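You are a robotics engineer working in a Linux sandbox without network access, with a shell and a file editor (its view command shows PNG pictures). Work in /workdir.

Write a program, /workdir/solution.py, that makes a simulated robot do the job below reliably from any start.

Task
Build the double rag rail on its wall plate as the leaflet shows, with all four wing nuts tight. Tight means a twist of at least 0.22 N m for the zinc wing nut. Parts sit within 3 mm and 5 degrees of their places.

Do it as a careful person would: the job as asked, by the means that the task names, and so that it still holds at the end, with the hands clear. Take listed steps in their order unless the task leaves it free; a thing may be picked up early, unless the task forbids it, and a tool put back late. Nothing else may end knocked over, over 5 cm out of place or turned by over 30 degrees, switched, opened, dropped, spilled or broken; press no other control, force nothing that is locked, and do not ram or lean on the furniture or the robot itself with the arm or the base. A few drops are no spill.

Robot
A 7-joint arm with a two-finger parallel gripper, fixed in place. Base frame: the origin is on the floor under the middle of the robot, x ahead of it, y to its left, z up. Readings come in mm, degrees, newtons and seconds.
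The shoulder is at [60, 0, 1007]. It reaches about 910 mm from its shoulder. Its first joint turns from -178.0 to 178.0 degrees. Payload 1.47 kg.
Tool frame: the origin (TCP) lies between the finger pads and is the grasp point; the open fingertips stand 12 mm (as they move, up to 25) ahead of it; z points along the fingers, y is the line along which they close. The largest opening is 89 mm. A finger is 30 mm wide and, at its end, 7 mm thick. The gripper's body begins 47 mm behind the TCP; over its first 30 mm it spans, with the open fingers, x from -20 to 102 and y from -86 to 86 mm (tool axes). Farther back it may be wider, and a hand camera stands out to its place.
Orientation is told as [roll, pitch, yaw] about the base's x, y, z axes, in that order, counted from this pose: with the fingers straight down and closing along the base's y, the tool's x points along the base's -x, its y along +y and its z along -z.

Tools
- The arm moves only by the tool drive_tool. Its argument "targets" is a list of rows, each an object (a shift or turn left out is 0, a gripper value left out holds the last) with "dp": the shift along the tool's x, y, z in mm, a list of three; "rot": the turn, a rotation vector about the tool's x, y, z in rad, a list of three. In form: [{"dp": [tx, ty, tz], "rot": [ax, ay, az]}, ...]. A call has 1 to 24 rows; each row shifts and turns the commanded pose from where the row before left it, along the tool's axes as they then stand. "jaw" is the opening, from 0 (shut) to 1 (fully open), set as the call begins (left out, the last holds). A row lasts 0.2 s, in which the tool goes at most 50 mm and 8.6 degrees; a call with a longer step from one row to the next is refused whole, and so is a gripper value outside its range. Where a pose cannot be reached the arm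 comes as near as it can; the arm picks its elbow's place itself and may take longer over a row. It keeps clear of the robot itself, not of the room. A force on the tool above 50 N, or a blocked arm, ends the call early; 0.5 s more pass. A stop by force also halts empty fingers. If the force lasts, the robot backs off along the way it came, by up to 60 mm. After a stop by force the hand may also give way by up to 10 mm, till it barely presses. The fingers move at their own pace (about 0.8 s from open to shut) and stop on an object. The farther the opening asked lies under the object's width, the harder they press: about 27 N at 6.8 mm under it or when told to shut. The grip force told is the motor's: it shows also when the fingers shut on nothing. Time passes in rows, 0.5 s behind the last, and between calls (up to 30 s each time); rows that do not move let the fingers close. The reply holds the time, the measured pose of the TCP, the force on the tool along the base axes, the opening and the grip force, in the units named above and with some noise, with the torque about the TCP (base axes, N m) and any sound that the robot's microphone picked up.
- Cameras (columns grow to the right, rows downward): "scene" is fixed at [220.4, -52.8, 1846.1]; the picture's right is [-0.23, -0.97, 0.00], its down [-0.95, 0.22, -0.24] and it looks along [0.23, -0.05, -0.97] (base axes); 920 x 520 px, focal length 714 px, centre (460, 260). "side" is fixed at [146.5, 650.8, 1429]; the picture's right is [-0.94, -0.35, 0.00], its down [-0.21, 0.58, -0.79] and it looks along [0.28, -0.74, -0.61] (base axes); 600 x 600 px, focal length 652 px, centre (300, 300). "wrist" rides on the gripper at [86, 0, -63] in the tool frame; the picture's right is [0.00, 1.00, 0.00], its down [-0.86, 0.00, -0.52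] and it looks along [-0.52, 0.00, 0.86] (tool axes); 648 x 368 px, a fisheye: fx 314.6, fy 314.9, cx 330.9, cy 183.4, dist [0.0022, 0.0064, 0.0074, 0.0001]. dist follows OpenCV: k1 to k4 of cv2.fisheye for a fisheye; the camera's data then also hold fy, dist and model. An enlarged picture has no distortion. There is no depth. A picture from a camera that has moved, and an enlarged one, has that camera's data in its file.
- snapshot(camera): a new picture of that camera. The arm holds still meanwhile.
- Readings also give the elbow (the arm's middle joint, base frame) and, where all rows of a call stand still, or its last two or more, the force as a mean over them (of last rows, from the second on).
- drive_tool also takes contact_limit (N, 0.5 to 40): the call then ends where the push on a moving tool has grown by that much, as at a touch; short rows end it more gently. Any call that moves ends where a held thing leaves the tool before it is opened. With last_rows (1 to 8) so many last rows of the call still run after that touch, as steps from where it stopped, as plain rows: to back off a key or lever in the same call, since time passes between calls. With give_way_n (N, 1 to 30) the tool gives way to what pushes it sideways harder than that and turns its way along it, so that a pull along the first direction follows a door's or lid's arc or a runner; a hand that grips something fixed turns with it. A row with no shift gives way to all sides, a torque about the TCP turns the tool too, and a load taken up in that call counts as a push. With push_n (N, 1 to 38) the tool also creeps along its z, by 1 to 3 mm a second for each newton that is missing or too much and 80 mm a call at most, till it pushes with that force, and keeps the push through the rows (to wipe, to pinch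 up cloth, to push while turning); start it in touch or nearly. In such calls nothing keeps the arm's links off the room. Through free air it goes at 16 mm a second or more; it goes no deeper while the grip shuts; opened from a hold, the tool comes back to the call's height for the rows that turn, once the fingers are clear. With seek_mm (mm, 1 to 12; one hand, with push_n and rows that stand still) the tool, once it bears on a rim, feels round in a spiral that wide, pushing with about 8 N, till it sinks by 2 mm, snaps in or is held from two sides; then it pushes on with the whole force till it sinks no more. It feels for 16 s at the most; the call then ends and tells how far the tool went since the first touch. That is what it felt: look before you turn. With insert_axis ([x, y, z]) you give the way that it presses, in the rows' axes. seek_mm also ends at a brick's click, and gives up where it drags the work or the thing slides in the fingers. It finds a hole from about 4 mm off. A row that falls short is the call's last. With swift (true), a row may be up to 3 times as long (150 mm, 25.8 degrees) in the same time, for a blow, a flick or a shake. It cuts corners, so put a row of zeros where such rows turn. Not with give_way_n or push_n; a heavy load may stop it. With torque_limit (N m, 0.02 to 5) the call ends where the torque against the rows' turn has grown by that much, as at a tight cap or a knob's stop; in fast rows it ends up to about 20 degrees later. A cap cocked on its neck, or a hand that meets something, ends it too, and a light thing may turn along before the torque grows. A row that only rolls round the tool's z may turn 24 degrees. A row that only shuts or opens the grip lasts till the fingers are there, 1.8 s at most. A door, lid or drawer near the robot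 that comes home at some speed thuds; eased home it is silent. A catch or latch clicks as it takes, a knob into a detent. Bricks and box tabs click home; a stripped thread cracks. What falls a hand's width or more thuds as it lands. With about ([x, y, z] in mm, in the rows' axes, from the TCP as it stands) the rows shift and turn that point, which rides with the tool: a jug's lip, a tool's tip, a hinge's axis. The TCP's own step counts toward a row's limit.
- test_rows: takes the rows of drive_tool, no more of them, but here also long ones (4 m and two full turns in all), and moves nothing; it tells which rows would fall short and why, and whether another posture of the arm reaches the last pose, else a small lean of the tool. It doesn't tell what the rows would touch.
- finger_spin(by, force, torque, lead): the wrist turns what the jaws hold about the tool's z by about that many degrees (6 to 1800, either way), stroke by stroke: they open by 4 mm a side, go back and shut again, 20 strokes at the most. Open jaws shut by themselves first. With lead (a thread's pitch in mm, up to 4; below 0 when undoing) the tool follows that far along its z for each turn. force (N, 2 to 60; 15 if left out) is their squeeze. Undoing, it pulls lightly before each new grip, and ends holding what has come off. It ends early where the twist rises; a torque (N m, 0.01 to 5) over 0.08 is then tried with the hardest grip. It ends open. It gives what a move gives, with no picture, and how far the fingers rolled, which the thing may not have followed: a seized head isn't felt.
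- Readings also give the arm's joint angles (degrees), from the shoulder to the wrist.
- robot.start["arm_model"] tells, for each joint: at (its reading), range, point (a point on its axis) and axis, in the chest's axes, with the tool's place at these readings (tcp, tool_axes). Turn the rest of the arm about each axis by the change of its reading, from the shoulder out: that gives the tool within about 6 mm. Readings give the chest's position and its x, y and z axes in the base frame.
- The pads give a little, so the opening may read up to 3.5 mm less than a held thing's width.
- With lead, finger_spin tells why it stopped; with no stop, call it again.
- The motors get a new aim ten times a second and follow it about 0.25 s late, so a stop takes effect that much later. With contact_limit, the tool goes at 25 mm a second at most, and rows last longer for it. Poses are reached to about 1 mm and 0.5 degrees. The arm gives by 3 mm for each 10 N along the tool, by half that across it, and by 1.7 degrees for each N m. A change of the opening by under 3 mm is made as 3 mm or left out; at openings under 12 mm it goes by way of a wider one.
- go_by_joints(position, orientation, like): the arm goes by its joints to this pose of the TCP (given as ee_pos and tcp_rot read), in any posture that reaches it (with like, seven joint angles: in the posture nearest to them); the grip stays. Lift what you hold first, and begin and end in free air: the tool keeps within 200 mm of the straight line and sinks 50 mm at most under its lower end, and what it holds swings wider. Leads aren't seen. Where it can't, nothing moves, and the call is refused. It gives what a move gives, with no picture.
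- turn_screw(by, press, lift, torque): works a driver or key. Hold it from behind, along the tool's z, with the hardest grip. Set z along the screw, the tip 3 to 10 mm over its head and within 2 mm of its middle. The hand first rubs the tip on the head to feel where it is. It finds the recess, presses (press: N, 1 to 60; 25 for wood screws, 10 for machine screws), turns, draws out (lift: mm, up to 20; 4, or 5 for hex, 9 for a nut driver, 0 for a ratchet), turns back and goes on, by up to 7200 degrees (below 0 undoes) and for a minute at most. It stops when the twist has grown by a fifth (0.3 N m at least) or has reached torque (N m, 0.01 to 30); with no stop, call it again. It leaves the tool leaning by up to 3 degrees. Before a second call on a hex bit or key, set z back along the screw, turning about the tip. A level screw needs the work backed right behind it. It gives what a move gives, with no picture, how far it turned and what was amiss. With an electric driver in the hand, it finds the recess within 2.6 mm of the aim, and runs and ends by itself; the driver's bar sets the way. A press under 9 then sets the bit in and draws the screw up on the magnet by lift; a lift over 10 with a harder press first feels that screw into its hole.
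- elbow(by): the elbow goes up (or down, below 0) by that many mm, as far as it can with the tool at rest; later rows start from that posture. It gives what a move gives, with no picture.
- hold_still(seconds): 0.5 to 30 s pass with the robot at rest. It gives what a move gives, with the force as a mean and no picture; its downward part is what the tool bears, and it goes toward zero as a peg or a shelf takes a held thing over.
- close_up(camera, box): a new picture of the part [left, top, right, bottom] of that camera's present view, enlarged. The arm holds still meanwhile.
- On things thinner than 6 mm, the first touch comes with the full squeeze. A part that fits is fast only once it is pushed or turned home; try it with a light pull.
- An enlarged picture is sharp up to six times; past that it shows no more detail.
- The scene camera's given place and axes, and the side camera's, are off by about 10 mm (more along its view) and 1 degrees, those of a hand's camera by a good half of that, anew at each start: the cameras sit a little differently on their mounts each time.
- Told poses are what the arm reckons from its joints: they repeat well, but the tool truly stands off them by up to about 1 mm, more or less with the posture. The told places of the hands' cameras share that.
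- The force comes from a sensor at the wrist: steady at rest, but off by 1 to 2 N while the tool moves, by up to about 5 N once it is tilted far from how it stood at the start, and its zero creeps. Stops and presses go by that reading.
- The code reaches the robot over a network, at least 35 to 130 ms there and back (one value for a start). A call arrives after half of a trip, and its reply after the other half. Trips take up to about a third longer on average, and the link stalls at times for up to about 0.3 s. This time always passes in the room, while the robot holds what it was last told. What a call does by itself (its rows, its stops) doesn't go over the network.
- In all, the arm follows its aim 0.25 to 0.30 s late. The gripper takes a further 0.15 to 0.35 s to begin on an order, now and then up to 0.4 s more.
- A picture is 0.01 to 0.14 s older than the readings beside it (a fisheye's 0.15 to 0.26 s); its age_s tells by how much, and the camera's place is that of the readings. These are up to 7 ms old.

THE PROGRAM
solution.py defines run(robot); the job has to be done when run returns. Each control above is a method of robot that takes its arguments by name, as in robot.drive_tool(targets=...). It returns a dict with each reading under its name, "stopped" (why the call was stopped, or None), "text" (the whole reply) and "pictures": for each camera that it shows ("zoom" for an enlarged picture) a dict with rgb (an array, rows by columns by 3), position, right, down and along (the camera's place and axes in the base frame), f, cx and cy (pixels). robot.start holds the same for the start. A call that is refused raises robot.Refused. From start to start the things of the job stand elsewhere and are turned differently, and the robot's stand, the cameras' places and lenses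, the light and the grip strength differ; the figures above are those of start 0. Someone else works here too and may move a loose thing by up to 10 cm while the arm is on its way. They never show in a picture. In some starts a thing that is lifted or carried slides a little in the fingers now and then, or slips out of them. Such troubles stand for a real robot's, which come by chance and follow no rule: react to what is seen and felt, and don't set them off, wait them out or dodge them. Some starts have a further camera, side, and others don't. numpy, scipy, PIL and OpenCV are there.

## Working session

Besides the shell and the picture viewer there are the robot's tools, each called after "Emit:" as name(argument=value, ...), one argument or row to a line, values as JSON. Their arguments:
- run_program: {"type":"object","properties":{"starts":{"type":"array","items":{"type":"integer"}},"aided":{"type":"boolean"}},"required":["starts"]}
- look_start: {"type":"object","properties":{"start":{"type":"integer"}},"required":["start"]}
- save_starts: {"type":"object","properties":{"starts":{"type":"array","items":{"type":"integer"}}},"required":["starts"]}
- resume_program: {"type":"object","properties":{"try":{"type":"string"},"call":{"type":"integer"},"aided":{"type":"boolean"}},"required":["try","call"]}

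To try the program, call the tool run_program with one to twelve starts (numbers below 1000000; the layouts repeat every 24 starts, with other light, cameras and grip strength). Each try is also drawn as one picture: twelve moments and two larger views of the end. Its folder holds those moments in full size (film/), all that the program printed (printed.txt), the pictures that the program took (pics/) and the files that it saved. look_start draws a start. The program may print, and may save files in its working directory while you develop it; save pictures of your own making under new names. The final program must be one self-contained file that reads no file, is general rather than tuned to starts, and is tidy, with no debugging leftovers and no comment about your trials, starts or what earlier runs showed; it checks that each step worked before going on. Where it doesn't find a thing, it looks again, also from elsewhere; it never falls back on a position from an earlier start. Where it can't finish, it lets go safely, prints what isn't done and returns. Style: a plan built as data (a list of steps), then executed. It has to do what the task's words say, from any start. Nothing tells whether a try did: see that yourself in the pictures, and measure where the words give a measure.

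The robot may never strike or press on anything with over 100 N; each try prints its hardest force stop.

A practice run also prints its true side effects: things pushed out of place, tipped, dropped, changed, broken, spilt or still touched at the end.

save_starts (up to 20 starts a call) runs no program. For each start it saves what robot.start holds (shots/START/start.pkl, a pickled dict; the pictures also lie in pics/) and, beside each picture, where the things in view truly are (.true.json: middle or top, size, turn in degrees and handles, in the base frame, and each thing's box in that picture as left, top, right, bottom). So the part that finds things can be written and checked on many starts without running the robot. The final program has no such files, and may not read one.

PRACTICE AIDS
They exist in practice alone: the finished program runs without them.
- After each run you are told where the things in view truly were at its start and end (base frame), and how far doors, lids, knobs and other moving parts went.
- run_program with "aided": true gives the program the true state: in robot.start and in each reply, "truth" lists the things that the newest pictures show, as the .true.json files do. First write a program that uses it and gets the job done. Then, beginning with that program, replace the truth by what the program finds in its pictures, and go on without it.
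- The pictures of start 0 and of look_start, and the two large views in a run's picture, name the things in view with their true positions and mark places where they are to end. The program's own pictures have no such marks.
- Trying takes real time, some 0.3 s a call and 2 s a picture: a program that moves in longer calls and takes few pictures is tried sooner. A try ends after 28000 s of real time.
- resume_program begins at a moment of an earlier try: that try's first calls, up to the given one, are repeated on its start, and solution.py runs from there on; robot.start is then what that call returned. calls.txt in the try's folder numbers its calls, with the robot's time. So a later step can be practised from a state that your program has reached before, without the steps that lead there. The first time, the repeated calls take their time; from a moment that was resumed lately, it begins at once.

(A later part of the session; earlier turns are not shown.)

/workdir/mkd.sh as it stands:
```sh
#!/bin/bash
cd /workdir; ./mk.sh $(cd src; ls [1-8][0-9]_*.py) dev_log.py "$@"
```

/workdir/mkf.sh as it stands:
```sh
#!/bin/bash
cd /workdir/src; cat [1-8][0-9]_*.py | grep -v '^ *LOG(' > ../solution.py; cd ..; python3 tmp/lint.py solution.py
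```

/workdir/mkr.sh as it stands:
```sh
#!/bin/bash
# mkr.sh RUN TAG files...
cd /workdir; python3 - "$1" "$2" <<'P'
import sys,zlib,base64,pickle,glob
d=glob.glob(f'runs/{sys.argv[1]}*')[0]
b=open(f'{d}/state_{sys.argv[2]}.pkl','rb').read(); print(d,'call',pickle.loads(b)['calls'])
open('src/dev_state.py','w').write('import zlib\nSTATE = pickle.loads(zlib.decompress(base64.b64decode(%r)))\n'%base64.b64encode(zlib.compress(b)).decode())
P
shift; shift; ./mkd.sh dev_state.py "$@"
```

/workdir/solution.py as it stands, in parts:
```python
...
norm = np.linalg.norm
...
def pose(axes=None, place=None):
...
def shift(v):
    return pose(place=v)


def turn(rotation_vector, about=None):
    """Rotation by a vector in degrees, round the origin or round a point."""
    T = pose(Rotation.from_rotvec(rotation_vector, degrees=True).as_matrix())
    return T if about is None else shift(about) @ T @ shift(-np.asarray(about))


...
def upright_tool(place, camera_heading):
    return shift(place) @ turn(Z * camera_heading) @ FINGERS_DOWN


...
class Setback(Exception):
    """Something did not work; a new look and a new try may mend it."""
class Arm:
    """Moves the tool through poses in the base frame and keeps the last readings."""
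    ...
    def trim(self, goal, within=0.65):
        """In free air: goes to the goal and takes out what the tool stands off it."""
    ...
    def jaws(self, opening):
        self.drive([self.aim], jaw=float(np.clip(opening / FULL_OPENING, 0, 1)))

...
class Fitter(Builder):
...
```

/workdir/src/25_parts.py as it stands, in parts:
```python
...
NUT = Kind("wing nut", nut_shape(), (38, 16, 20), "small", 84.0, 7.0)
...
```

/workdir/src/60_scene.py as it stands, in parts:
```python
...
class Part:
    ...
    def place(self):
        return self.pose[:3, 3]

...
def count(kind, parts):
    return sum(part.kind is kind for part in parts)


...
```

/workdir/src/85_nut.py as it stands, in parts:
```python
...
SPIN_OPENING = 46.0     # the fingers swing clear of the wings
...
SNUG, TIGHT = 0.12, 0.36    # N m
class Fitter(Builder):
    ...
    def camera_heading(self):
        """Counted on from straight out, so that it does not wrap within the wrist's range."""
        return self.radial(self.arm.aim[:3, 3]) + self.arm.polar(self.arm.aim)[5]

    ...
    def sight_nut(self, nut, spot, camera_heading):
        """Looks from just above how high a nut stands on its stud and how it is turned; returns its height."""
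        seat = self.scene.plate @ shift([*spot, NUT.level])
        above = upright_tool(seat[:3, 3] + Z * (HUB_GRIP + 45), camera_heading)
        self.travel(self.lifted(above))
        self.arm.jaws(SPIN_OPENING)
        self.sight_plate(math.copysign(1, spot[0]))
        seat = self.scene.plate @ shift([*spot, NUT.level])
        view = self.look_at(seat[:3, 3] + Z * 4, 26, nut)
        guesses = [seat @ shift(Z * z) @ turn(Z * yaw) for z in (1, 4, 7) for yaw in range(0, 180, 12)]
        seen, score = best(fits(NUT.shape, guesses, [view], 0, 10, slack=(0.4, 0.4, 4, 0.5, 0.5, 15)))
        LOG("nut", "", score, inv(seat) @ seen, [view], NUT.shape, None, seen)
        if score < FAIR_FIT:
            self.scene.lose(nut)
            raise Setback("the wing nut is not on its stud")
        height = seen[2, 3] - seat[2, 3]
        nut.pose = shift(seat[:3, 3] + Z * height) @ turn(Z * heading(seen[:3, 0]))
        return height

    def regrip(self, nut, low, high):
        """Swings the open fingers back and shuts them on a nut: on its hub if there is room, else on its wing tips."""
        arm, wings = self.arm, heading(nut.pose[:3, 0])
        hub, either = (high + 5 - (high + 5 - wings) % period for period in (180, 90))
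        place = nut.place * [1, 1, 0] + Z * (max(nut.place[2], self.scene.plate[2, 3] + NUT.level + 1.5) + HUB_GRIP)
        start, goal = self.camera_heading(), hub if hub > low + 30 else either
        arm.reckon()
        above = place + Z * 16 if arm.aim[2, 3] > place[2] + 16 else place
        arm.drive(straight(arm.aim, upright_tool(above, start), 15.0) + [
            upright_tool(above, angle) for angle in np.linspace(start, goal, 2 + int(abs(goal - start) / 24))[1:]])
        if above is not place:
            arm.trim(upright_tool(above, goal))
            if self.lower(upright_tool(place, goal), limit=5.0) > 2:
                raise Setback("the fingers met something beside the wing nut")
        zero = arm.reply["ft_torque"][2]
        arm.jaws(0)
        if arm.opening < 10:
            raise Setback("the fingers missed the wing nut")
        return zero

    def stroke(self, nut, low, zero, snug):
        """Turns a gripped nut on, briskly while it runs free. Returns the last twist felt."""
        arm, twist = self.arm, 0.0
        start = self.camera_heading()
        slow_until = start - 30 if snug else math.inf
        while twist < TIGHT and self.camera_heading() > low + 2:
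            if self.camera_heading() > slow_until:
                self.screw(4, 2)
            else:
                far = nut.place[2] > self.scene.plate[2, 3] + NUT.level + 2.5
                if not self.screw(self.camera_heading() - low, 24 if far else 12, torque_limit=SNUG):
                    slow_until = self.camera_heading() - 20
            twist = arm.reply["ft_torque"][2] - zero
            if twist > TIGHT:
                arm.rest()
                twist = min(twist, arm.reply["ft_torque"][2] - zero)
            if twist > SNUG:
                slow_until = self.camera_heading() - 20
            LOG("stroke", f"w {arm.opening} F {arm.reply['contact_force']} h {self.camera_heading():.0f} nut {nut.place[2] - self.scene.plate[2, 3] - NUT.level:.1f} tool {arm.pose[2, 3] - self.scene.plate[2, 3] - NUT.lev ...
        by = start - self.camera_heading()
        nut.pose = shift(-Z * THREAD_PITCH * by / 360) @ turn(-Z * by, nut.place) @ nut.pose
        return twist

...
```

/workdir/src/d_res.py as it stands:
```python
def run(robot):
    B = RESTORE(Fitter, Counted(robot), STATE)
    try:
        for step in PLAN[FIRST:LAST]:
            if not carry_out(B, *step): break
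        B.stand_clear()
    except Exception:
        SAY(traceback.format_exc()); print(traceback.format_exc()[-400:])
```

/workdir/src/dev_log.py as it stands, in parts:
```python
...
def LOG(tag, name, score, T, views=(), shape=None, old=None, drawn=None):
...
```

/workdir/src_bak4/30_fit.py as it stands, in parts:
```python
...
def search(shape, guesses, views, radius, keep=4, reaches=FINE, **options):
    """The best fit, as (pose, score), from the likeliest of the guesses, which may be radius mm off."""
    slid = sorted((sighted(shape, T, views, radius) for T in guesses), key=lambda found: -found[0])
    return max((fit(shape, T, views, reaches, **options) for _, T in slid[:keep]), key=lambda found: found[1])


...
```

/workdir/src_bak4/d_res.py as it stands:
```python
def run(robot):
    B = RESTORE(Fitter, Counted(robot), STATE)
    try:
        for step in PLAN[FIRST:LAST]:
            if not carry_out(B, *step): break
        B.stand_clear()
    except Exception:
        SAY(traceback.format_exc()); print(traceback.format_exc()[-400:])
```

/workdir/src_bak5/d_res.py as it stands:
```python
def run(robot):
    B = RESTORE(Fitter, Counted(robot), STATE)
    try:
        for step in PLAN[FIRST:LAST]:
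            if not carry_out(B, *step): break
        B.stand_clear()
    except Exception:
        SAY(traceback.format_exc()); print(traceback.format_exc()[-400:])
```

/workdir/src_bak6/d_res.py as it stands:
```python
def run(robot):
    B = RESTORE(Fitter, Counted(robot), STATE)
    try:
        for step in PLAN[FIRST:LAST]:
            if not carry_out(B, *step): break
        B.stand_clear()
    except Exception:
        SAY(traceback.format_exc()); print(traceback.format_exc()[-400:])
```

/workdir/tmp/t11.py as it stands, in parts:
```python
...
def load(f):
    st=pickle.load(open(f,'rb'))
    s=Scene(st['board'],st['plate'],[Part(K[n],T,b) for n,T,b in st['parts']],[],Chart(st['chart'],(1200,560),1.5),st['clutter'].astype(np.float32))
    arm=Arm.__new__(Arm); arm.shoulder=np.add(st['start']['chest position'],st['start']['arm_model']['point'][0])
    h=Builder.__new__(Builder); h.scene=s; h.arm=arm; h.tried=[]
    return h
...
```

Emit:
resume_program(
  try="046_start259",
  call=781,
)

```text
start 259: the program ran to its end; ended at 1100 s after 4 calls; force stops 0; side effects: rr nut3 is still touched; picture: runs/049_start259/film.png
truly, at the start (base frame, mm): wall plate middle [516.0, 276.0, 791.0], turned -45.0 degrees; spacer block middle [384.0, 524.0, 759.0], turned 106.0 degrees; lower saddle middle [279.0, 582.0, 755.0], turned 49.0 degrees; upper clamp middle [262.0, 375.0, 756.0], turned 81.0 degrees; steel strap middle [186.0, 419.0, 760.0], turned -45.0 degrees; rail bar middle [437.0, 197.0, 760.0], turned -45.0 degrees; spacer block middle [846.0, 49.0, 757.0], turned 37.0 degrees; lower saddle middle [701.0, 161.0, 756.0], turned 142.0 degrees; upper clamp middle [712.0, 87.0, 756.0], turned -45.0 degrees; steel strap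 middle [660.0, -54.0, 760.0], turned -45.0 degrees; rail bar middle [396.0, 156.0, 760.0], turned -45.0 degrees; zinc wing nut middle [374.0, 112.0, 748.0], turned -104.0 degrees; zinc wing nut middle [185.0, 334.0, 757.0], turned -19.0 degrees; zinc wing nut middle [644.0, 16.0, 757.0], turned -35.0 degrees; zinc wing nut middle [733.0, 52.0, 757.0], turned 24.0 degrees; rail board middle [474.0, 233.0, 749.0], turned -45.0 degrees
truly, at the end (base frame, mm): wall plate middle [513.0, 281.0, 791.0], turned -45.0 degrees; spacer block middle [591.0, 203.0, 780.0], turned 135.0 degrees; lower saddle middle [592.0, 203.0, 797.0], turned -45.0 degrees; upper clamp middle [591.0, 204.0, 813.0], turned 135.0 degrees; steel strap middle [591.0, 203.0, 822.0], turned -45.0 degrees; rail bar middle [499.0, 267.0, 805.0], turned -45.0 degrees; spacer block middle [436.0, 360.0, 780.0], turned 135.0 degrees; lower saddle middle [436.0, 359.0, 797.0], turned 135.0 degrees; upper clamp middle [436.0, 359.0, 812.0], turned -45.0 degrees; steel strap middle [436.0, 359.0, 822.0], turned -45.0 degrees; rail bar middle [528.0, 295.0, 805.0], turned -45.0 degrees; zinc wing nut middle [374.0, 112.0, 748.0], turned -104.0 degrees; zinc wing nut middle [405.0, 328.0, 834.0], turned -124.0 degrees; zinc wing nut middle [644.0, 16.0, 757.0], turned -35.0 degrees; zinc wing nut middle [466.0, 389.0, 837.0], turned 10.0 degrees; rail board middle [474.0, 233.0, 749.0], turned -45.0 degrees
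t 1098.8
ee_pos [468.1, 378.4, 853.9]
tcp_rot [-0.3, -0.6, -77.0]
contact_force [0.3, 0.0, 0.1]
ft_torque [-0.01, 0.06, -0.02]
gripper_width 38.0
grip_force 27.4
joint angles [20.6, 26.1, 25.4, 104.2, -14.1, 53.4, -50.7]
elbow [212.9, 81.0, 1248.9]
stopped None
t: 1098.8
ee_pos: [468.1, 378.4, 853.9]
tcp_rot: [-0.3, -0.6, -77.0]
contact_force: [0.3, 0.0, 0.1]
mean force: [0.22, -0.15, 0.22]
ft_torque: [-0.01, 0.06, -0.02]
gripper_width: 38.0
grip_force: 27.4
joint angles: [20.6, 26.1, 25.4, 104.2, -14.1, 53.4, -50.7]
elbow: [212.9, 81.0, 1248.9]
joints allow a turn about the tool's z of: [240.0, -150.0]
chest position: [-0.0, 0.1, 1007.1]
chest axes: [[1.0, 0.0, 0.0], [0.0, 1.0, 0.0], [0.0, 0.0, 1.0]]
[0.2, 0.1, 0.1] [-0.03, 0.04, -0.01]
```

```bash
cd /workdir; cp tmp/final_v2.py solution.py
```

```text
(no output)
```

```bash
cd /workdir; cmp solution.py tmp/final_v2.py && echo final-in-place; grep -n -A24 "def free_hand" src/77_handle.py | cut -d- -f2-; grep -h ' stroke w ' runs/0[34]*/log.txt | head -12 | cut -c1-170
python3 - <<'P'
import glob,re,numpy as np
R=[];jumps=[]
for f in sorted(glob.glob('/workdir/runs/0[234]*/log.txt')):
    prev=None
    for l in open(f):
        m=re.search(r' stroke w ([\d.]+) F .* h (-?\d+) nut (-?[\d.]+) tool (-?[\d.]+) (-?[\d.]+) \[([^\]]*)\]',l)
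        if m:
            v=[float(x) for x in m.group(6).split()]
            R.append((float(m.group(1)),np.hypot(v[0],v[1]),float(m.group(5)),f.split('/')[-2],l.split()[1]))
a=np.array([r[:3] for r in R]); print(len(a))
print('width hub', np.percentile(a[a[:,0]<20,0],[0,0.1,1,50,99,100]), 'tips',np.percentile(a[a[:,0]>20,0],[0,50,100]))
print('offset', np.percentile(a[:,1],[50,90,99,99.9,100]))
import collections
print(collections.Counter(r[3] for r in R if r[1]>2.5))
P
```

```text
final-in-place
239:    def free_hand(self):
        """Sets down what the fingers hold, lets go of what they grip, and lifts them clear."""
        arm = self.arm
        arm.rest()
        if self.held and arm.opening >= 2.5 and self.comes_free(5.0):
            self.rise()
            self.sight_held()
            self.scene.parts.remove(self.set_down())
        if self.held:
            self.scene.lost.append(Part(self.held.kind, arm.pose @ self.grip))
            self.held = None
        if arm.opening >= 2.5 and arm.reply["grip_force"] > 5:
            arm.jaws(arm.opening + 10)
        self.rise(20)

    def recover(self):
        """Frees the hand and looks at the table anew."""
        self.free_hand()
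        if self.scene.board is not None:
            self.arm.jaws(FULL_OPENING)
            views = self.tiles(self.scene.board)
            self.find_plate_again(views)
            self.take_stock(views)

    def stand_clear(self):
136 c610 t792 stroke w 37.6 F [-0.8, 0.1, 0.3] h -64 nut 8.1 tool 7.3 0.02 [ 0.   0.4 16.7] [0. 0. 0.]
137 c614 t798 stroke w 16.0 F [-0.8, 3.2, 0.1] h -64 nut 7.7 tool 7.4 0.04 [ 0.   0.5 17.2] [0. 0. 0.]
138 c618 t806 stroke w 16.0 F [-2.0, 3.7, 0.4] h -64 nut 7.4 tool 6.9 0.01 [-0.6  1.2 17. ] [0. 0. 0.]
139 c622 t814 stroke w 16.0 F [-2.8, 0.3, 0.1] h -64 nut 6.8 tool 6.2 0.01 [-0.4  0.3 16.9] [0. 0. 0.]
140 c626 t821 stroke w 16.0 F [-2.4, 3.0, 0.2] h -64 nut 6.2 tool 5.1 0.03 [-0.6  0.7 16.5] [0. 0. 0.]
141 c630 t829 stroke w 16.0 F [-0.4, 0.0, 0.0] h -64 nut 5.5 tool 4.4 0.00 [-0.4 -0.1 16.4] [0. 0. 0.]
142 c634 t837 stroke w 16.0 F [-3.5, 0.5, 0.2] h -64 nut 4.9 tool 3.6 0.02 [-0.3  0.3 16.2] [0. 0. 0.]
143 c638 t844 stroke w 16.0 F [-1.7, -0.2, 0.4] h -64 nut 4.3 tool 3.1 -0.02 [ 0.1 -0.4 16.3] [0. 0. 0.]
144 c642 t853 stroke w 16.0 F [-0.6, 0.7, 0.3] h -64 nut 3.7 tool 3.0 0.01 [-0.4  0.1 16.9] [0. 0. 0.]
145 c646 t861 stroke w 16.0 F [-0.8, 0.2, 0.4] h -64 nut 3.0 tool 2.0 -0.03 [-0.3 -0.  16.5] [0. 0. 0.]
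146 c650 t871 stroke w 16.0 F [0.0, 1.5, -2.2] h -64 nut 2.4 tool 1.4 -0.02 [-0.2  0.5 16.5] [0. 0. 0.]
147 c654 t883 stroke w 16.0 F [-0.9, 0.4, 0.4] h -59 nut 1.8 tool 1.5 0.04 [-0.1 -0.1 17.2] [0. 0. 0.]
7257
width hub [14.7 14.7 14.8 15.6 16.1 16.1] tips [37.4 37.6 37.7]
offset [0.31622777 0.67082039 1.34164079 3.44818793 4.65295605]
Counter({'035_start61': 15, '034_start48': 2, '037_start97': 1})
```

```bash
cd /workdir; python3 - <<'P'
import re,numpy as np
for run in ('035_start61','034_start48','037_start97'):
    L=open(f'runs/{run}/log.txt').read().split('\n'); show=set()
    for i,l in enumerate(L):
        m=re.search(r' stroke w .* \[([^\]]*)\] \[0',l)
        if m and np.hypot(*[float(x) for x in m.group(1).split()][:2])>2.5: show|=set(range(i-2,i+3))
    print('==',run)
    for i in sorted(show)[:30]: print(re.sub(r' +',' ',L[i]).replace('[0. 0. 0.]','')[:170])
P
```

```text
== 035_start61
142 c662 t960 stroke w 16.0 F [2.6, 4.4, -0.2] h -114 nut 3.7 tool 3.4 0.02 [-0.3 0.9 17.2] 
143 c666 t968 stroke w 16.0 F [-0.6, 2.9, -0.6] h -114 nut 3.0 tool 2.5 0.01 [-0.6 -0.2 16.9] 
144 c670 t978 stroke w 16.0 F [-2.6, -5.8, 1.3] h -114 nut 2.4 tool 1.7 0.03 [-1.3 -2.5 16.7] 
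145 c674 t990 stroke w 15.1 F [-3.8, -4.8, 0.1] h -114 nut 1.8 tool 1.4 0.07 [-0.4 0.7 17.1] 
 call 678 drive_tool {'torque_limit': 0.12} t: 997.1 | ee_pos: [467.9, 43.1, 852.6] | tcp_rot: [0.0, 0.4, -132.5] | contact_force: [-0.5, 0.4, -0.3] | ft_torque: [0.02, 0
146 c678 t997 stroke w 15.1 F [-0.5, 0.4, -0.3] h 47 nut 1.2 tool 2.1 -0.10 [ 1. 3.2 18.4] 
147 c679 t998 stroke w 15.1 F [0.4, -0.1, -0.2] h 44 nut 1.2 tool 2.1 0.09 [ 1. 3.3 18.4] 
148 c680 t999 stroke w 15.1 F [0.4, -0.1, -0.7] h 40 nut 1.2 tool 2.1 0.06 [ 1. 3.3 18.4] 
149 c681 t1000 stroke w 15.1 F [-0.1, -0.1, -0.6] h 36 nut 1.2 tool 2.1 0.12 [ 1. 3.3 18.4] 
150 c682 t1001 stroke w 15.1 F [0.4, -0.1, -0.4] h 31 nut 1.2 tool 2.1 0.12 [ 1. 3.3 18.4] 
151 c683 t1002 stroke w 15.1 F [0.4, -0.3, -0.5] h 28 nut 1.2 tool 2.1 0.12 [ 1. 3.3 18.4] 
152 c684 t1003 stroke w 15.1 F [0.7, -0.5, -0.4] h 24 nut 1.2 tool 2.1 0.15 [ 1. 3.3 18.4] 
153 c685 t1004 stroke w 14.8 F [0.1, -0.4, 0.2] h 20 nut 1.2 tool 2.1 0.26 [ 1. 3.3 18.4] 
154 c686 t1005 stroke w 15.1 F [0.0, -0.4, -0.4] h 16 nut 1.2 tool 2.0 0.20 [ 1. 3.3 18.3] 
155 c688 t1007 stroke w 15.1 F [0.4, -0.4, -0.5] h 12 nut 1.2 tool 2.0 0.17 [ 1. 3.3 18.3] 
156 c690 t1009 stroke w 15.1 F [1.1, -0.3, -0.5] h 8 nut 1.2 tool 2.0 0.20 [ 1. 3.4 18.3] 
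157 c692 t1012 stroke w 15.1 F [1.6, -0.8, -0.6] h 4 nut 1.2 tool 2.0 0.20 [ 1. 3.4 18.3] 
158 c694 t1014 stroke w 15.1 F [-0.2, -0.5, 1.1] h -0 nut 1.2 tool 2.0 0.30 [ 1.1 3.4 18.3] 
159 c696 t1016 stroke w 15.6 F [0.9, -0.4, 0.1] h -4 nut 1.2 tool 2.0 0.37 [ 1.1 3.4 18.3] 
160 c701 t1020 plate 0.71 [510.3 -66.9 749.1] [ 0.2 -0.1 -90.3] moved [0.1 3. 0.1] [-0. 0. -0.4]
161 c702 t1020 nut 0.60 [-0.1 0. 0.8] [ 0. -0. 107.6]
== 034_start48
198 c946 t1346 stroke w 15.9 F [-5.7, -4.2, 2.5] h -121 nut 4.7 tool 3.8 0.05 [-0.4 0.1 16.6] 
199 c950 t1354 stroke w 15.9 F [-3.6, -1.6, 1.1] h -121 nut 4.0 tool 3.6 0.03 [ 1. 2.1 17. ] 
200 c954 t1364 stroke w 15.9 F [0.8, 4.0, -0.1] h -121 nut 3.4 tool 2.6 0.02 [ 2.2 4.1 16.7] 
201 c958 t1372 stroke w 15.1 F [4.5, 3.9, 0.1] h -121 nut 2.8 tool 2.1 0.04 [ 2.1 2.1 16.8] 
202 c962 t1382 stroke w 15.1 F [4.3, 4.3, -0.2] h -121 nut 2.2 tool 1.4 0.01 [-0.9 0.5 16.7] 
203 c966 t1393 stroke w 15.1 F [2.5, 4.2, -0.1] h -121 nut 1.5 tool 1.4 0.02 [-1.6 -1.3 17.3] 
== 037_start97
140 c605 t802 stroke w 15.8 F [-3.0, -6.4, 2.9] h -108 nut 4.0 tool 2.8 0.03 [-0.5 -1.8 16.3] 
141 c609 t811 stroke w 15.8 F [-6.5, -4.3, 4.2] h -108 nut 3.4 tool 3.0 0.04 [-1.2 1.6 17.2] 
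142 c613 t820 stroke w 15.1 F [0.4, 2.2, 0.6] h -108 nut 2.7 tool 1.0 -0.02 [ 2. 3.5 15.8] 
143 c617 t830 stroke w 15.1 F [1.4, 4.2, 0.3] h -108 nut 2.1 tool 0.9 0.04 [ 0.9 2.3 16.3] 
144 c621 t840 stroke w 15.1 F [1.1, 3.8, 0.4] h -108 nut 1.5 tool 1.6 0.05 [ 0.2 -0. 17.6] 
```

```bash
cd /workdir; cp -r src src_bak7; python3 - <<'P'
p='src/85_nut.py'; s=open(p).read()
def rep(a,b):
    global s
    assert s.count(a)==1,a
    s=s.replace(a,b)
rep('''    def regrip(self, nut, low, high):
''','''    def off_axis(self, nut):
        return norm(self.arm.pose[:2, 3] - nut.place[:2])

    def check_nut_grip(self, width):
        """A nut that is held askew, or by one wing, would drag the plate round with it."""
        if not -3.5 < self.arm.opening - width < 2.0:
            raise Setback("the wing nut does not sit squarely in the fingers")

    def regrip(self, nut, low, high):
''')
rep('''                raise Setback("the fingers met something beside the wing nut")
        zero = arm.reply["ft_torque"][2]
        arm.jaws(0)
        if arm.opening < 10:
            raise Setback("the fingers missed the wing nut")
        return zero
''','''                raise Setback("the fingers met something beside the wing nut")
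        elif self.off_axis(nut) > 1.5:
            LOG("recentre", "", self.off_axis(nut), arm.pose)
            arm.trim(upright_tool(place, goal))
        zero = arm.reply["ft_torque"][2]
        arm.jaws(0)
        LOG("grip", f"w {arm.opening} F {arm.reply['contact_force']} turn {goal - wings:.0f}", self.off_axis(nut), shift(arm.pose[:3, 3] - nut.place))
        by_wing_tips = round((goal - wings) / 90) % 2
        self.check_nut_grip(NUT.size[0] if by_wing_tips else NUT.size[1])
        return zero
''')
rep('''        start = self.camera_heading()
        slow_until =''','''        start, width = self.camera_heading(), arm.opening
        slow_until =''')
rep('''                    slow_until = self.camera_heading() - 20
            twist = arm.reply["ft_torque"][2] - zero
''','''                    slow_until = self.camera_heading() - 20
            self.check_nut_grip(width)
            twist = arm.reply["ft_torque"][2] - zero
''')
rep('''            self.arm.jaws(SPIN_OPENING)
            if twist >= TIGHT:
                break
''','''            strayed = self.off_axis(nut) > 2.0
            self.arm.jaws(SPIN_OPENING)
            if twist >= TIGHT:
                break
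            if strayed:     # the plate may have gone along with the hand
                self.sight_nut(nut, spot, self.camera_heading())
''')
open(p,'w').write(s)
P
sed -n 86,110p src/25_parts.py; diff src_bak7/85_nut.py src/85_nut.py; grep -n -B2 -A10 "def move_plate" src/60_scene.py; ./mkf.sh; cp solution.py tmp/final_v3.py; ./mkd.sh
```

```text
@dataclass(eq=False)
class Kind:
    name: str
    shape: Shape
    size: tuple
    colour: str
    level: float            # height of its middle over the plate's underside, once built in
    bite: float             # how far the fingertips should reach down the faces that they hold
    two_sided: bool = False  # may be built in either face up

    def skin(self):
        """Points on its surface."""
        return self.shape.skin()


BOARD = board_shape()
PLATE = plate_shape()
CAP = bar_shape([X])
CAP_X = 137.0
SPACER = Kind("spacer block", block_shape(26, 20), (112, 26, 20), "pale", 30.0, 13.0, True)
SADDLE = Kind("lower saddle", block_shape(26, 15, 1), (112, 26, 15), "black", 47.5, 11.5)
BAR = Kind("rail bar", bar_shape(), (292, 22, 22), "capped", 55.0, 9.0, True)
CLAMP = Kind("upper clamp", block_shape(26, 15, -1), (112, 26, 15), "green", 62.5, 7.0)
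STRAP = Kind("steel strap", block_shape(25.5, 4), (112, 26, 4), "pale", 72.0, 7.0, True)
93a94,101
>     def off_axis(self, nut):
>         return norm(self.arm.pose[:2, 3] - nut.place[:2])
> 
>     def check_nut_grip(self, width):
>         """A nut that is held askew, or by one wing, would drag the plate round with it."""
>         if not -3.5 < self.arm.opening - width < 2.0:
>             raise Setback("the wing nut does not sit squarely in the fingers")
> 
107a116,118
>         elif self.off_axis(nut) > 1.5:
>             LOG("recentre", "", self.off_axis(nut), arm.pose)
>             arm.trim(upright_tool(place, goal))
110,111c121,123
<         if arm.opening < 10:
<             raise Setback("the fingers missed the wing nut")
---
>         LOG("grip", f"w {arm.opening} F {arm.reply['contact_force']} turn {goal - wings:.0f}", self.off_axis(nut), shift(arm.pose[:3, 3] - nut.place))
>         by_wing_tips = round((goal - wings) / 90) % 2
>         self.check_nut_grip(NUT.size[0] if by_wing_tips else NUT.size[1])
117c129
<         start = self.camera_heading()
---
>         start, width = self.camera_heading(), arm.opening
125a138
>             self.check_nut_grip(width)
146a160
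>             strayed = self.off_axis(nut) > 2.0
149a164,165
>             if strayed:     # the plate may have gone along with the hand
>                 self.sight_nut(nut, spot, self.camera_heading())
58-        self.lost.append(Part(part.kind, part.pose))
59-
60:    def move_plate(self, T):
61-        for part in self.parts:
62-            if part.built:
63-                part.pose = T @ inv(self.plate) @ part.pose
64-        self.plate = T
65-
66-    def boxes(self, parts):
67-        """The board, the plate and these parts as (pose, size)."""
68-        found = [box for part in parts for box in part.boxes()]
69-        if self.board is not None:
70-            found.append((self.board @ shift(-Z * BOARD_SIZE[2] / 2), BOARD_SIZE))
lines 2221 False
```

```bash
cd /workdir; cat > src/d_inj.py <<'P'
N = dict(regrip=0)
_regrip, _screw, _reckon = Fitter.regrip, Fitter.screw, Arm.reckon
def regrip(self, nut, low, high):
    N['regrip'] += 1
    n = N['regrip']
    if n == 2: N['miss'] = True; SAY('INJECT off-centre landing')
    if n == 4: N['wander'] = True; SAY('INJECT wandering stroke')
    if n in (7, 16):
        nut.pose = turn(Z * (90 if n == 7 else 50), nut.place) @ nut.pose; SAY('INJECT wrong angle')
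    return _regrip(self, nut, low, high)
def reckon(self):
    _reckon(self)
    if N.pop('miss', False): self.aim = shift([2.0, 1.5, 0]) @ self.aim
def screw(self, by, step, axis=None, **options):
    if N.pop('wander', False): axis = self.arm.aim[:3, 3] + [2.0, 0, 0]
    return _screw(self, by, step, axis, **options)
Fitter.regrip, Fitter.screw, Arm.reckon = regrip, screw, reckon
FIRST, LAST = 14, 16
P
ls runs/041_start211/state_13.pkl && ./mkr.sh 041_start211 13 d_inj.py d_res.py; cp solution.py tmp/inj.py
```

```text
ls: cannot access 'runs/041_start211/state_13.pkl': No such file or directory
```

```bash
cd /workdir; ls runs/*/state_13.pkl | tail -14; for f in $(ls runs/*/state_13.pkl | tail -30); do python3 -c "
import pickle,sys; s=pickle.load(open('$f','rb')); n=int('$f'.split('start')[1].split('/')[0]); print('$f', n%24, s['calls'], sorted(s)==sorted(['calls','tag','start','lens','told','mount','aim','board','plate','parts','chart','clutter','held','grip']))"; done
```

```text
runs/037_start97/state_13.pkl
runs/039_start120/state_13.pkl
runs/039_start122/state_13.pkl
runs/039_start123/state_13.pkl
runs/039_start124/state_13.pkl
runs/039_start127/state_13.pkl
runs/039_start128/state_13.pkl
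runs/039_start129/state_13.pkl
runs/039_start130/state_13.pkl
runs/039_start133/state_13.pkl
runs/039_start134/state_13.pkl
runs/039_start138/state_13.pkl
runs/039_start141/state_13.pkl
runs/043_start219/state_13.pkl
runs/035_start57/state_13.pkl 9 554 True
runs/035_start61/state_13.pkl 13 558 True
runs/035_start62/state_13.pkl 14 583 True
runs/035_start66/state_13.pkl 18 542 True
runs/035_start69/state_13.pkl 21 537 True
runs/035_start72/state_13.pkl 0 494 True
runs/037_start101/state_13.pkl 5 560 True
runs/037_start102/state_13.pkl 6 576 True
runs/037_start107/state_13.pkl 11 634 True
runs/037_start108/state_13.pkl 12 499 True
runs/037_start111/state_13.pkl 15 538 True
runs/037_start112/state_13.pkl 16 556 True
runs/037_start113/state_13.pkl 17 499 True
runs/037_start115/state_13.pkl 19 601 True
runs/037_start116/state_13.pkl 20 567 True
runs/037_start118/state_13.pkl 22 606 True
runs/037_start97/state_13.pkl 1 502 True
runs/039_start120/state_13.pkl 0 496 True
runs/039_start122/state_13.pkl 2 548 True
runs/039_start123/state_13.pkl 3 538 True
runs/039_start124/state_13.pkl 4 591 True
runs/039_start127/state_13.pkl 7 625 True
runs/039_start128/state_13.pkl 8 754 True
runs/039_start129/state_13.pkl 9 705 True
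runs/039_start130/state_13.pkl 10 617 True
runs/039_start133/state_13.pkl 13 634 True
runs/039_start134/state_13.pkl 14 573 True
runs/039_start138/state_13.pkl 18 579 True
runs/039_start141/state_13.pkl 21 545 True
runs/043_start219/state_13.pkl 3 497 True
```

```bash
cd /workdir; ./mkr.sh 037_start115 13 d_inj.py d_res.py; cp solution.py tmp/inj.py
```

```text
runs/037_start115 call 601
```

Emit:
resume_program(
  try="037_start115",
  call=601,
)

```text
start 115: the program ran to its end; ended at 1275 s after 334 calls; force stops 0; side effects: none; picture: runs/050_start115/film.png
truly, at the start (base frame, mm): wall plate middle [516.0, 276.0, 791.0], turned -45.0 degrees; spacer block middle [384.0, 524.0, 759.0], turned 106.0 degrees; lower saddle middle [279.0, 582.0, 755.0], turned 49.0 degrees; upper clamp middle [262.0, 375.0, 756.0], turned 81.0 degrees; steel strap middle [186.0, 419.0, 760.0], turned -45.0 degrees; rail bar middle [437.0, 197.0, 760.0], turned -45.0 degrees; spacer block middle [846.0, 49.0, 757.0], turned 37.0 degrees; lower saddle middle [701.0, 161.0, 756.0], turned 142.0 degrees; upper clamp middle [712.0, 87.0, 756.0], turned -45.0 degrees; steel strap middle [660.0, -54.0, 760.0], turned -45.0 degrees; rail bar middle [396.0, 156.0, 760.0], turned -45.0 degrees; zinc wing nut middle [374.0, 112.0, 748.0], turned -104.0 degrees; zinc wing nut middle [185.0, 334.0, 757.0], turned -19.0 degrees; zinc wing nut middle [644.0, 16.0, 757.0], turned -35.0 degrees; zinc wing nut middle [733.0, 52.0, 757.0], turned 24.0 degrees
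truly, at the end (base frame, mm): wall plate middle [515.0, 275.0, 791.0], turned -45.0 degrees; spacer block middle [594.0, 198.0, 780.0], turned 135.0 degrees; lower saddle middle [594.0, 197.0, 797.0], turned -45.0 degrees; upper clamp middle [437.0, 352.0, 812.0], turned 135.0 degrees; steel strap middle [593.0, 198.0, 822.0], turned -44.0 degrees; rail bar middle [529.0, 289.0, 805.0], turned -45.0 degrees; spacer block middle [437.0, 353.0, 780.0], turned 136.0 degrees; lower saddle middle [438.0, 352.0, 797.0], turned 135.0 degrees; upper clamp middle [593.0, 198.0, 813.0], turned -45.0 degrees; steel strap middle [437.0, 353.0, 822.0], turned -44.0 degrees; rail bar middle [501.0, 261.0, 805.0], turned -45.0 degrees; zinc wing nut middle [374.0, 112.0, 748.0], turned -104.0 degrees; zinc wing nut middle [407.0, 322.0, 834.0], turned 58.0 degrees; zinc wing nut middle [644.0, 16.0, 757.0], turned -35.0 degrees; zinc wing nut middle [467.0, 383.0, 834.0], turned -128.0 degrees; rail board middle [474.0, 233.0, 749.0], turned -45.0 degrees
Could not screw on the near left wing nut: the wing nut does not sit squarely in the fingers.
```

```bash
cd /workdir; cp tmp/final_v3.py solution.py; d=$(ls -d runs/050*); grep -E "INJECT|recentre| grip | nut | plate |!!!|#####|Traceback|Error" $d/log.txt | grep -v " stroke " | sed 's/  */ /g; s/\[0. 0. 0.\]//' | cut -c1-150
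```

```text
 2 c606 t768 hover wing nut 0.70 [185.1 333.4 757. ] [ 89.1 -15.4 -14.5] moved [ 0.2 0.1 -0. ] [-0.8 -0.3 0.3]
 4 c614 t781 held wing nut 0.51 [-4. 0.1 21.6] [-89.6 -89.7 52.9] moved [ 0.1 0.3 -0.3] [0.9 1.3 0.2]
 7 c630 t804 examine wing nut 0.49 [219.6 366.7 758.6] [ 0.1 -0.4 -113.7]
 9 c635 t813 hover wing nut 0.58 [219.5 366.9 758.6] [ -0.7 -0.2 -113.7] moved [-0.1 0.2 0. ] [-0.2 0.7 0. ]
 11 c643 t827 held wing nut 0.54 [-0.1 0.1 16.7] [ 0.2 179.4 1. ] moved [-0.4 0.5 -0. ] [ 0. 0. -0.]
 12 c646 t830 held wing nut 0.65 [ 0.1 0.1 16.6] [ 0.2 179.6 0.5] moved [ 0.1 0. -0.1] [-0.3 0.1 -0. ]
 13 c647 t830 plate 0.84 [516.4 276.1 749. ] [ 0.1 -0.1 -45. ] moved [-0.1 -0.1 -0.1] [-0. -0. 0.1]
 16 c661 t850 plate 0.64 [516.1 275.5 749.1] [ 0.1 -0.1 -45. ] moved [-0.4 -0.5 0.1] [ 0. -0. 0.1]
 17 c662 t850 nut 0.62 [0.1 0.2 7.9] [ 0.1 0.2 148.5]
 18 c667 t858 grip w 16.0 F [0.6, -0.1, -0.3] turn 0 0.42 [ 0.1 -0.4 17.4] 
INJECT off-centre landing
 20 c670 t865 recentre 2.58 [405.6 321.1 857.8] [-112. -140.7 -0.2]
 21 c675 t870 grip w 16.0 F [0.8, 0.5, -0.3] turn 180 0.38 [-0.3 -0.2 17. ] 
 23 c679 t878 grip w 16.0 F [-0.7, -0.1, -0.1] turn 0 0.21 [-0. -0.2 17.6] 
INJECT wandering stroke
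 25 c683 t886 grip w 16.0 F [-0.4, 0.2, 0.0] turn 180 0.38 [-0.2 -0.3 17.1] 
 27 c686 t892 recentre 3.59 [411. 321.5 855.6] [111.8 140.8 0.6]
 28 c691 t898 grip w 16.0 F [2.9, 0.3, -0.3] turn 0 0.64 [ 0.2 -0.6 17.4] 
 30 c695 t906 grip w 16.0 F [-0.9, 0.1, -0.1] turn 180 0.52 [-0.4 -0.3 17.8] 
INJECT wrong angle
 32 c699 t914 grip w 38.0 F [-0.7, -2.2, 2.3] turn 180 0.12 [-0.1 -0. 17.7] 
 33 c699 t914 !!! screw on the near left wing nut: the wing nut does not sit squarely in the fingers 0.00  [0. 0. 0.]
 34 c723 t938 plate 0.70 [516. 275.6 749.2] [ 0.1 -0.1 -44.8] moved [-0.1 0.1 0.1] [0. 0. 0.2]
 35 c727 t945 plate 0.69 [515.9 275.3 749.3] [ 0.1 -0.1 -44.8] moved [-0.1 -0.3 0.1] [-0. -0. -0.]
 36 c728 t945 nut 0.62 [-0.1 0.3 4.1] [ -0. 0.3 152.8]
 37 c733 t953 grip w 37.6 F [0.1, 0.5, -0.2] turn -90 0.37 [-0.2 0.3 17.4] 
 39 c737 t959 grip w 16.0 F [0.0, 0.5, -0.3] turn 0 0.22 [ 0.1 -0.2 17.5] 
 41 c741 t966 grip w 16.0 F [-0.2, 0.3, -0.5] turn 180 0.21 [-0.1 -0.2 17.4] 
 43 c745 t974 grip w 16.0 F [0.5, 0.2, 0.0] turn 0 0.28 [ 0.2 -0.2 17.1] 
 45 c749 t981 grip w 16.0 F [0.9, 0.2, -0.4] turn 180 0.18 [ 0. -0.2 17.2] 
 47 c753 t993 grip w 16.0 F [0.0, 0.4, -0.2] turn 0 0.19 [-0.2 0. 17.9] 
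 49 c757 t1004 grip w 15.5 F [-1.4, 0.0, 0.0] turn 180 0.24 [ 0.2 0.1 18.6] 
 61 c777 t1024 plate 0.76 [516. 275.2 749.3] [ 0.1 -0.1 -44.8] moved [ 0.1 -0.1 -0.1] 
 62 c778 t1024 nut 0.66 [-0. 0. 0.6] [ 0. 0.1 102.2]
 64 c783 t1034 hover wing nut 0.57 [733.3 52.1 757. ] [ -26.1 113.5 -114.6] moved [-0. -0.2 0. ] [-0.8 -0.3 0.3]
 66 c797 t1053 held wing nut 0.70 [-4.8 0.1 19.1] [68.9 69.3 69.2] moved [-0.4 -0.4 0.2] [ 1.3 -0.3 0. ]
 69 c815 t1081 examine wing nut 0.40 [559.5 20.3 758.6] [ 0.1 -0.5 3.2]
 71 c820 t1090 hover wing nut 0.54 [559.6 20.3 758.6] [0. 0.1 3.3] moved [ 0.2 -0. 0. ] [-0.1 0.6 0. ]
 73 c830 t1105 held wing nut 0.59 [ 0.5 0. 16.9] [-180. 0. -1.] moved [-0.1 -0.6 -0. ] [ 0.1 -0.3 -0. ]
 74 c833 t1110 held wing nut 0.60 [ 0.4 0. 17. ] [179.9 -0.1 0.9] moved [-0.1 -0. 0. ] [-0.1 0.1 -0.1]
 75 c834 t1110 plate 0.74 [515.9 275.3 749.1] [ 0.1 -0.1 -44.8] moved [-0.1 0.1 -0.1] [-0. 0. 0.]
 78 c848 t1131 plate 0.85 [515.1 274.7 749.1] [ 0. -0.1 -44.8] moved [-0.8 -0.6 -0. ] [-0.1 0. -0. ]
 79 c849 t1131 nut 0.63 [0. 0. 7.7] [ 0.1 0.2 148.1]
 80 c854 t1140 grip w 16.0 F [-0.8, 0.2, -0.2] turn 0 0.40 [ 0.1 -0.4 17.6] 
INJECT wrong angle
 82 c858 t1148 grip w 15.1 F [-0.7, 0.5, -0.1] turn 0 0.23 [ 0.1 0.2 17.6] 
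 84 c862 t1154 grip w 15.1 F [0.9, 0.4, -0.3] turn 180 0.50 [-0.1 -0.5 17.4] 
 86 c866 t1163 grip w 15.1 F [0.3, -0.1, 0.0] turn 0 0.21 [ 0.1 -0.2 17.5] 
 88 c870 t1171 grip w 15.1 F [-0.1, 0.2, 0.0] turn 180 0.21 [ 0.1 -0.2 17.5] 
 90 c874 t1179 grip w 15.1 F [0.2, 0.5, -0.4] turn 0 0.32 [ 0.3 0.1 17.2] 
 92 c878 t1187 grip w 15.1 F [1.3, 0.8, -0.2] turn 180 0.23 [-0.1 0.2 17.8] 
 94 c882 t1195 grip w 15.1 F [0.8, 0.6, -0.2] turn 0 0.23 [-0.1 0.2 17.8] 
 96 c886 t1203 grip w 15.1 F [-0.1, 0.5, -0.1] turn 180 0.71 [ 0. 0.7 17.3] 
 98 c890 t1210 grip w 15.1 F [0.7, 0.7, -0.3] turn 0 0.23 [-0.2 0.1 17.3] 
100 c894 t1223 grip w 15.1 F [0.8, 0.5, 0.0] turn 180 0.22 [-0.2 -0.1 17.4] 
102 c898 t1233 grip w 15.1 F [-0.2, 0.1, -0.3] turn 0 0.31 [-0.3 -0.1 18.2] 
106 c904 t1245 grip w 15.1 F [0.7, 0.4, -0.3] turn 180 0.62 [-0.2 -0.6 18.3] 
125 c931 t1271 plate 0.75 [515.2 275. 749. ] [ -0. -0.1 -44.7] moved [ 0.1 0.4 -0.1] [-0. 0. 0.1]
126 c932 t1271 nut 0.66 [ 0. -0.1 0.6] [ 0.1 0.1 96.6]
```

```bash
cd /workdir; grep -E "^ *(24|26) " runs/050*/log.txt | sed 's/  */ /g' | cut -c1-150; ./mkf.sh; cmp solution.py tmp/final_v3.py && echo final-v3-in-place; grep -c "LOG(" solution.py; diff tmp/final_v2.py solution.py
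```

```text
 24 c680 t881 stroke w 16.0 F [-0.1, 0.6, -0.3] h -77 nut 6.4 tool 5.5 0.01 [-0.2 -0. 16.6] [0. 0. 0.]
 26 c684 t888 stroke w 16.0 F [-4.9, 1.6, 0.4] h -77 nut 5.8 tool 5.0 0.02 [ 0.9 1.7 16.7] [0. 0. 0.]
lines 2221 False
final-v3-in-place
0
2102a2103,2110
>     def off_axis(self, nut):
>         return norm(self.arm.pose[:2, 3] - nut.place[:2])
> 
>     def check_nut_grip(self, width):
>         """A nut that is held askew, or by one wing, would drag the plate round with it."""
>         if not -3.5 < self.arm.opening - width < 2.0:
>             raise Setback("the wing nut does not sit squarely in the fingers")
> 
2116a2125,2126
>         elif self.off_axis(nut) > 1.5:
>             arm.trim(upright_tool(place, goal))
2119,2120c2129,2130
<         if arm.opening < 10:
<             raise Setback("the fingers missed the wing nut")
---
>         by_wing_tips = round((goal - wings) / 90) % 2
>         self.check_nut_grip(NUT.size[0] if by_wing_tips else NUT.size[1])
2126c2136
<         start = self.camera_heading()
---
>         start, width = self.camera_heading(), arm.opening
2134a2145
>             self.check_nut_grip(width)
2154a2166
>             strayed = self.off_axis(nut) > 2.0
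2157a2170,2171
>             if strayed:     # the plate may have gone along with the hand
>                 self.sight_nut(nut, spot, self.camera_heading())
```

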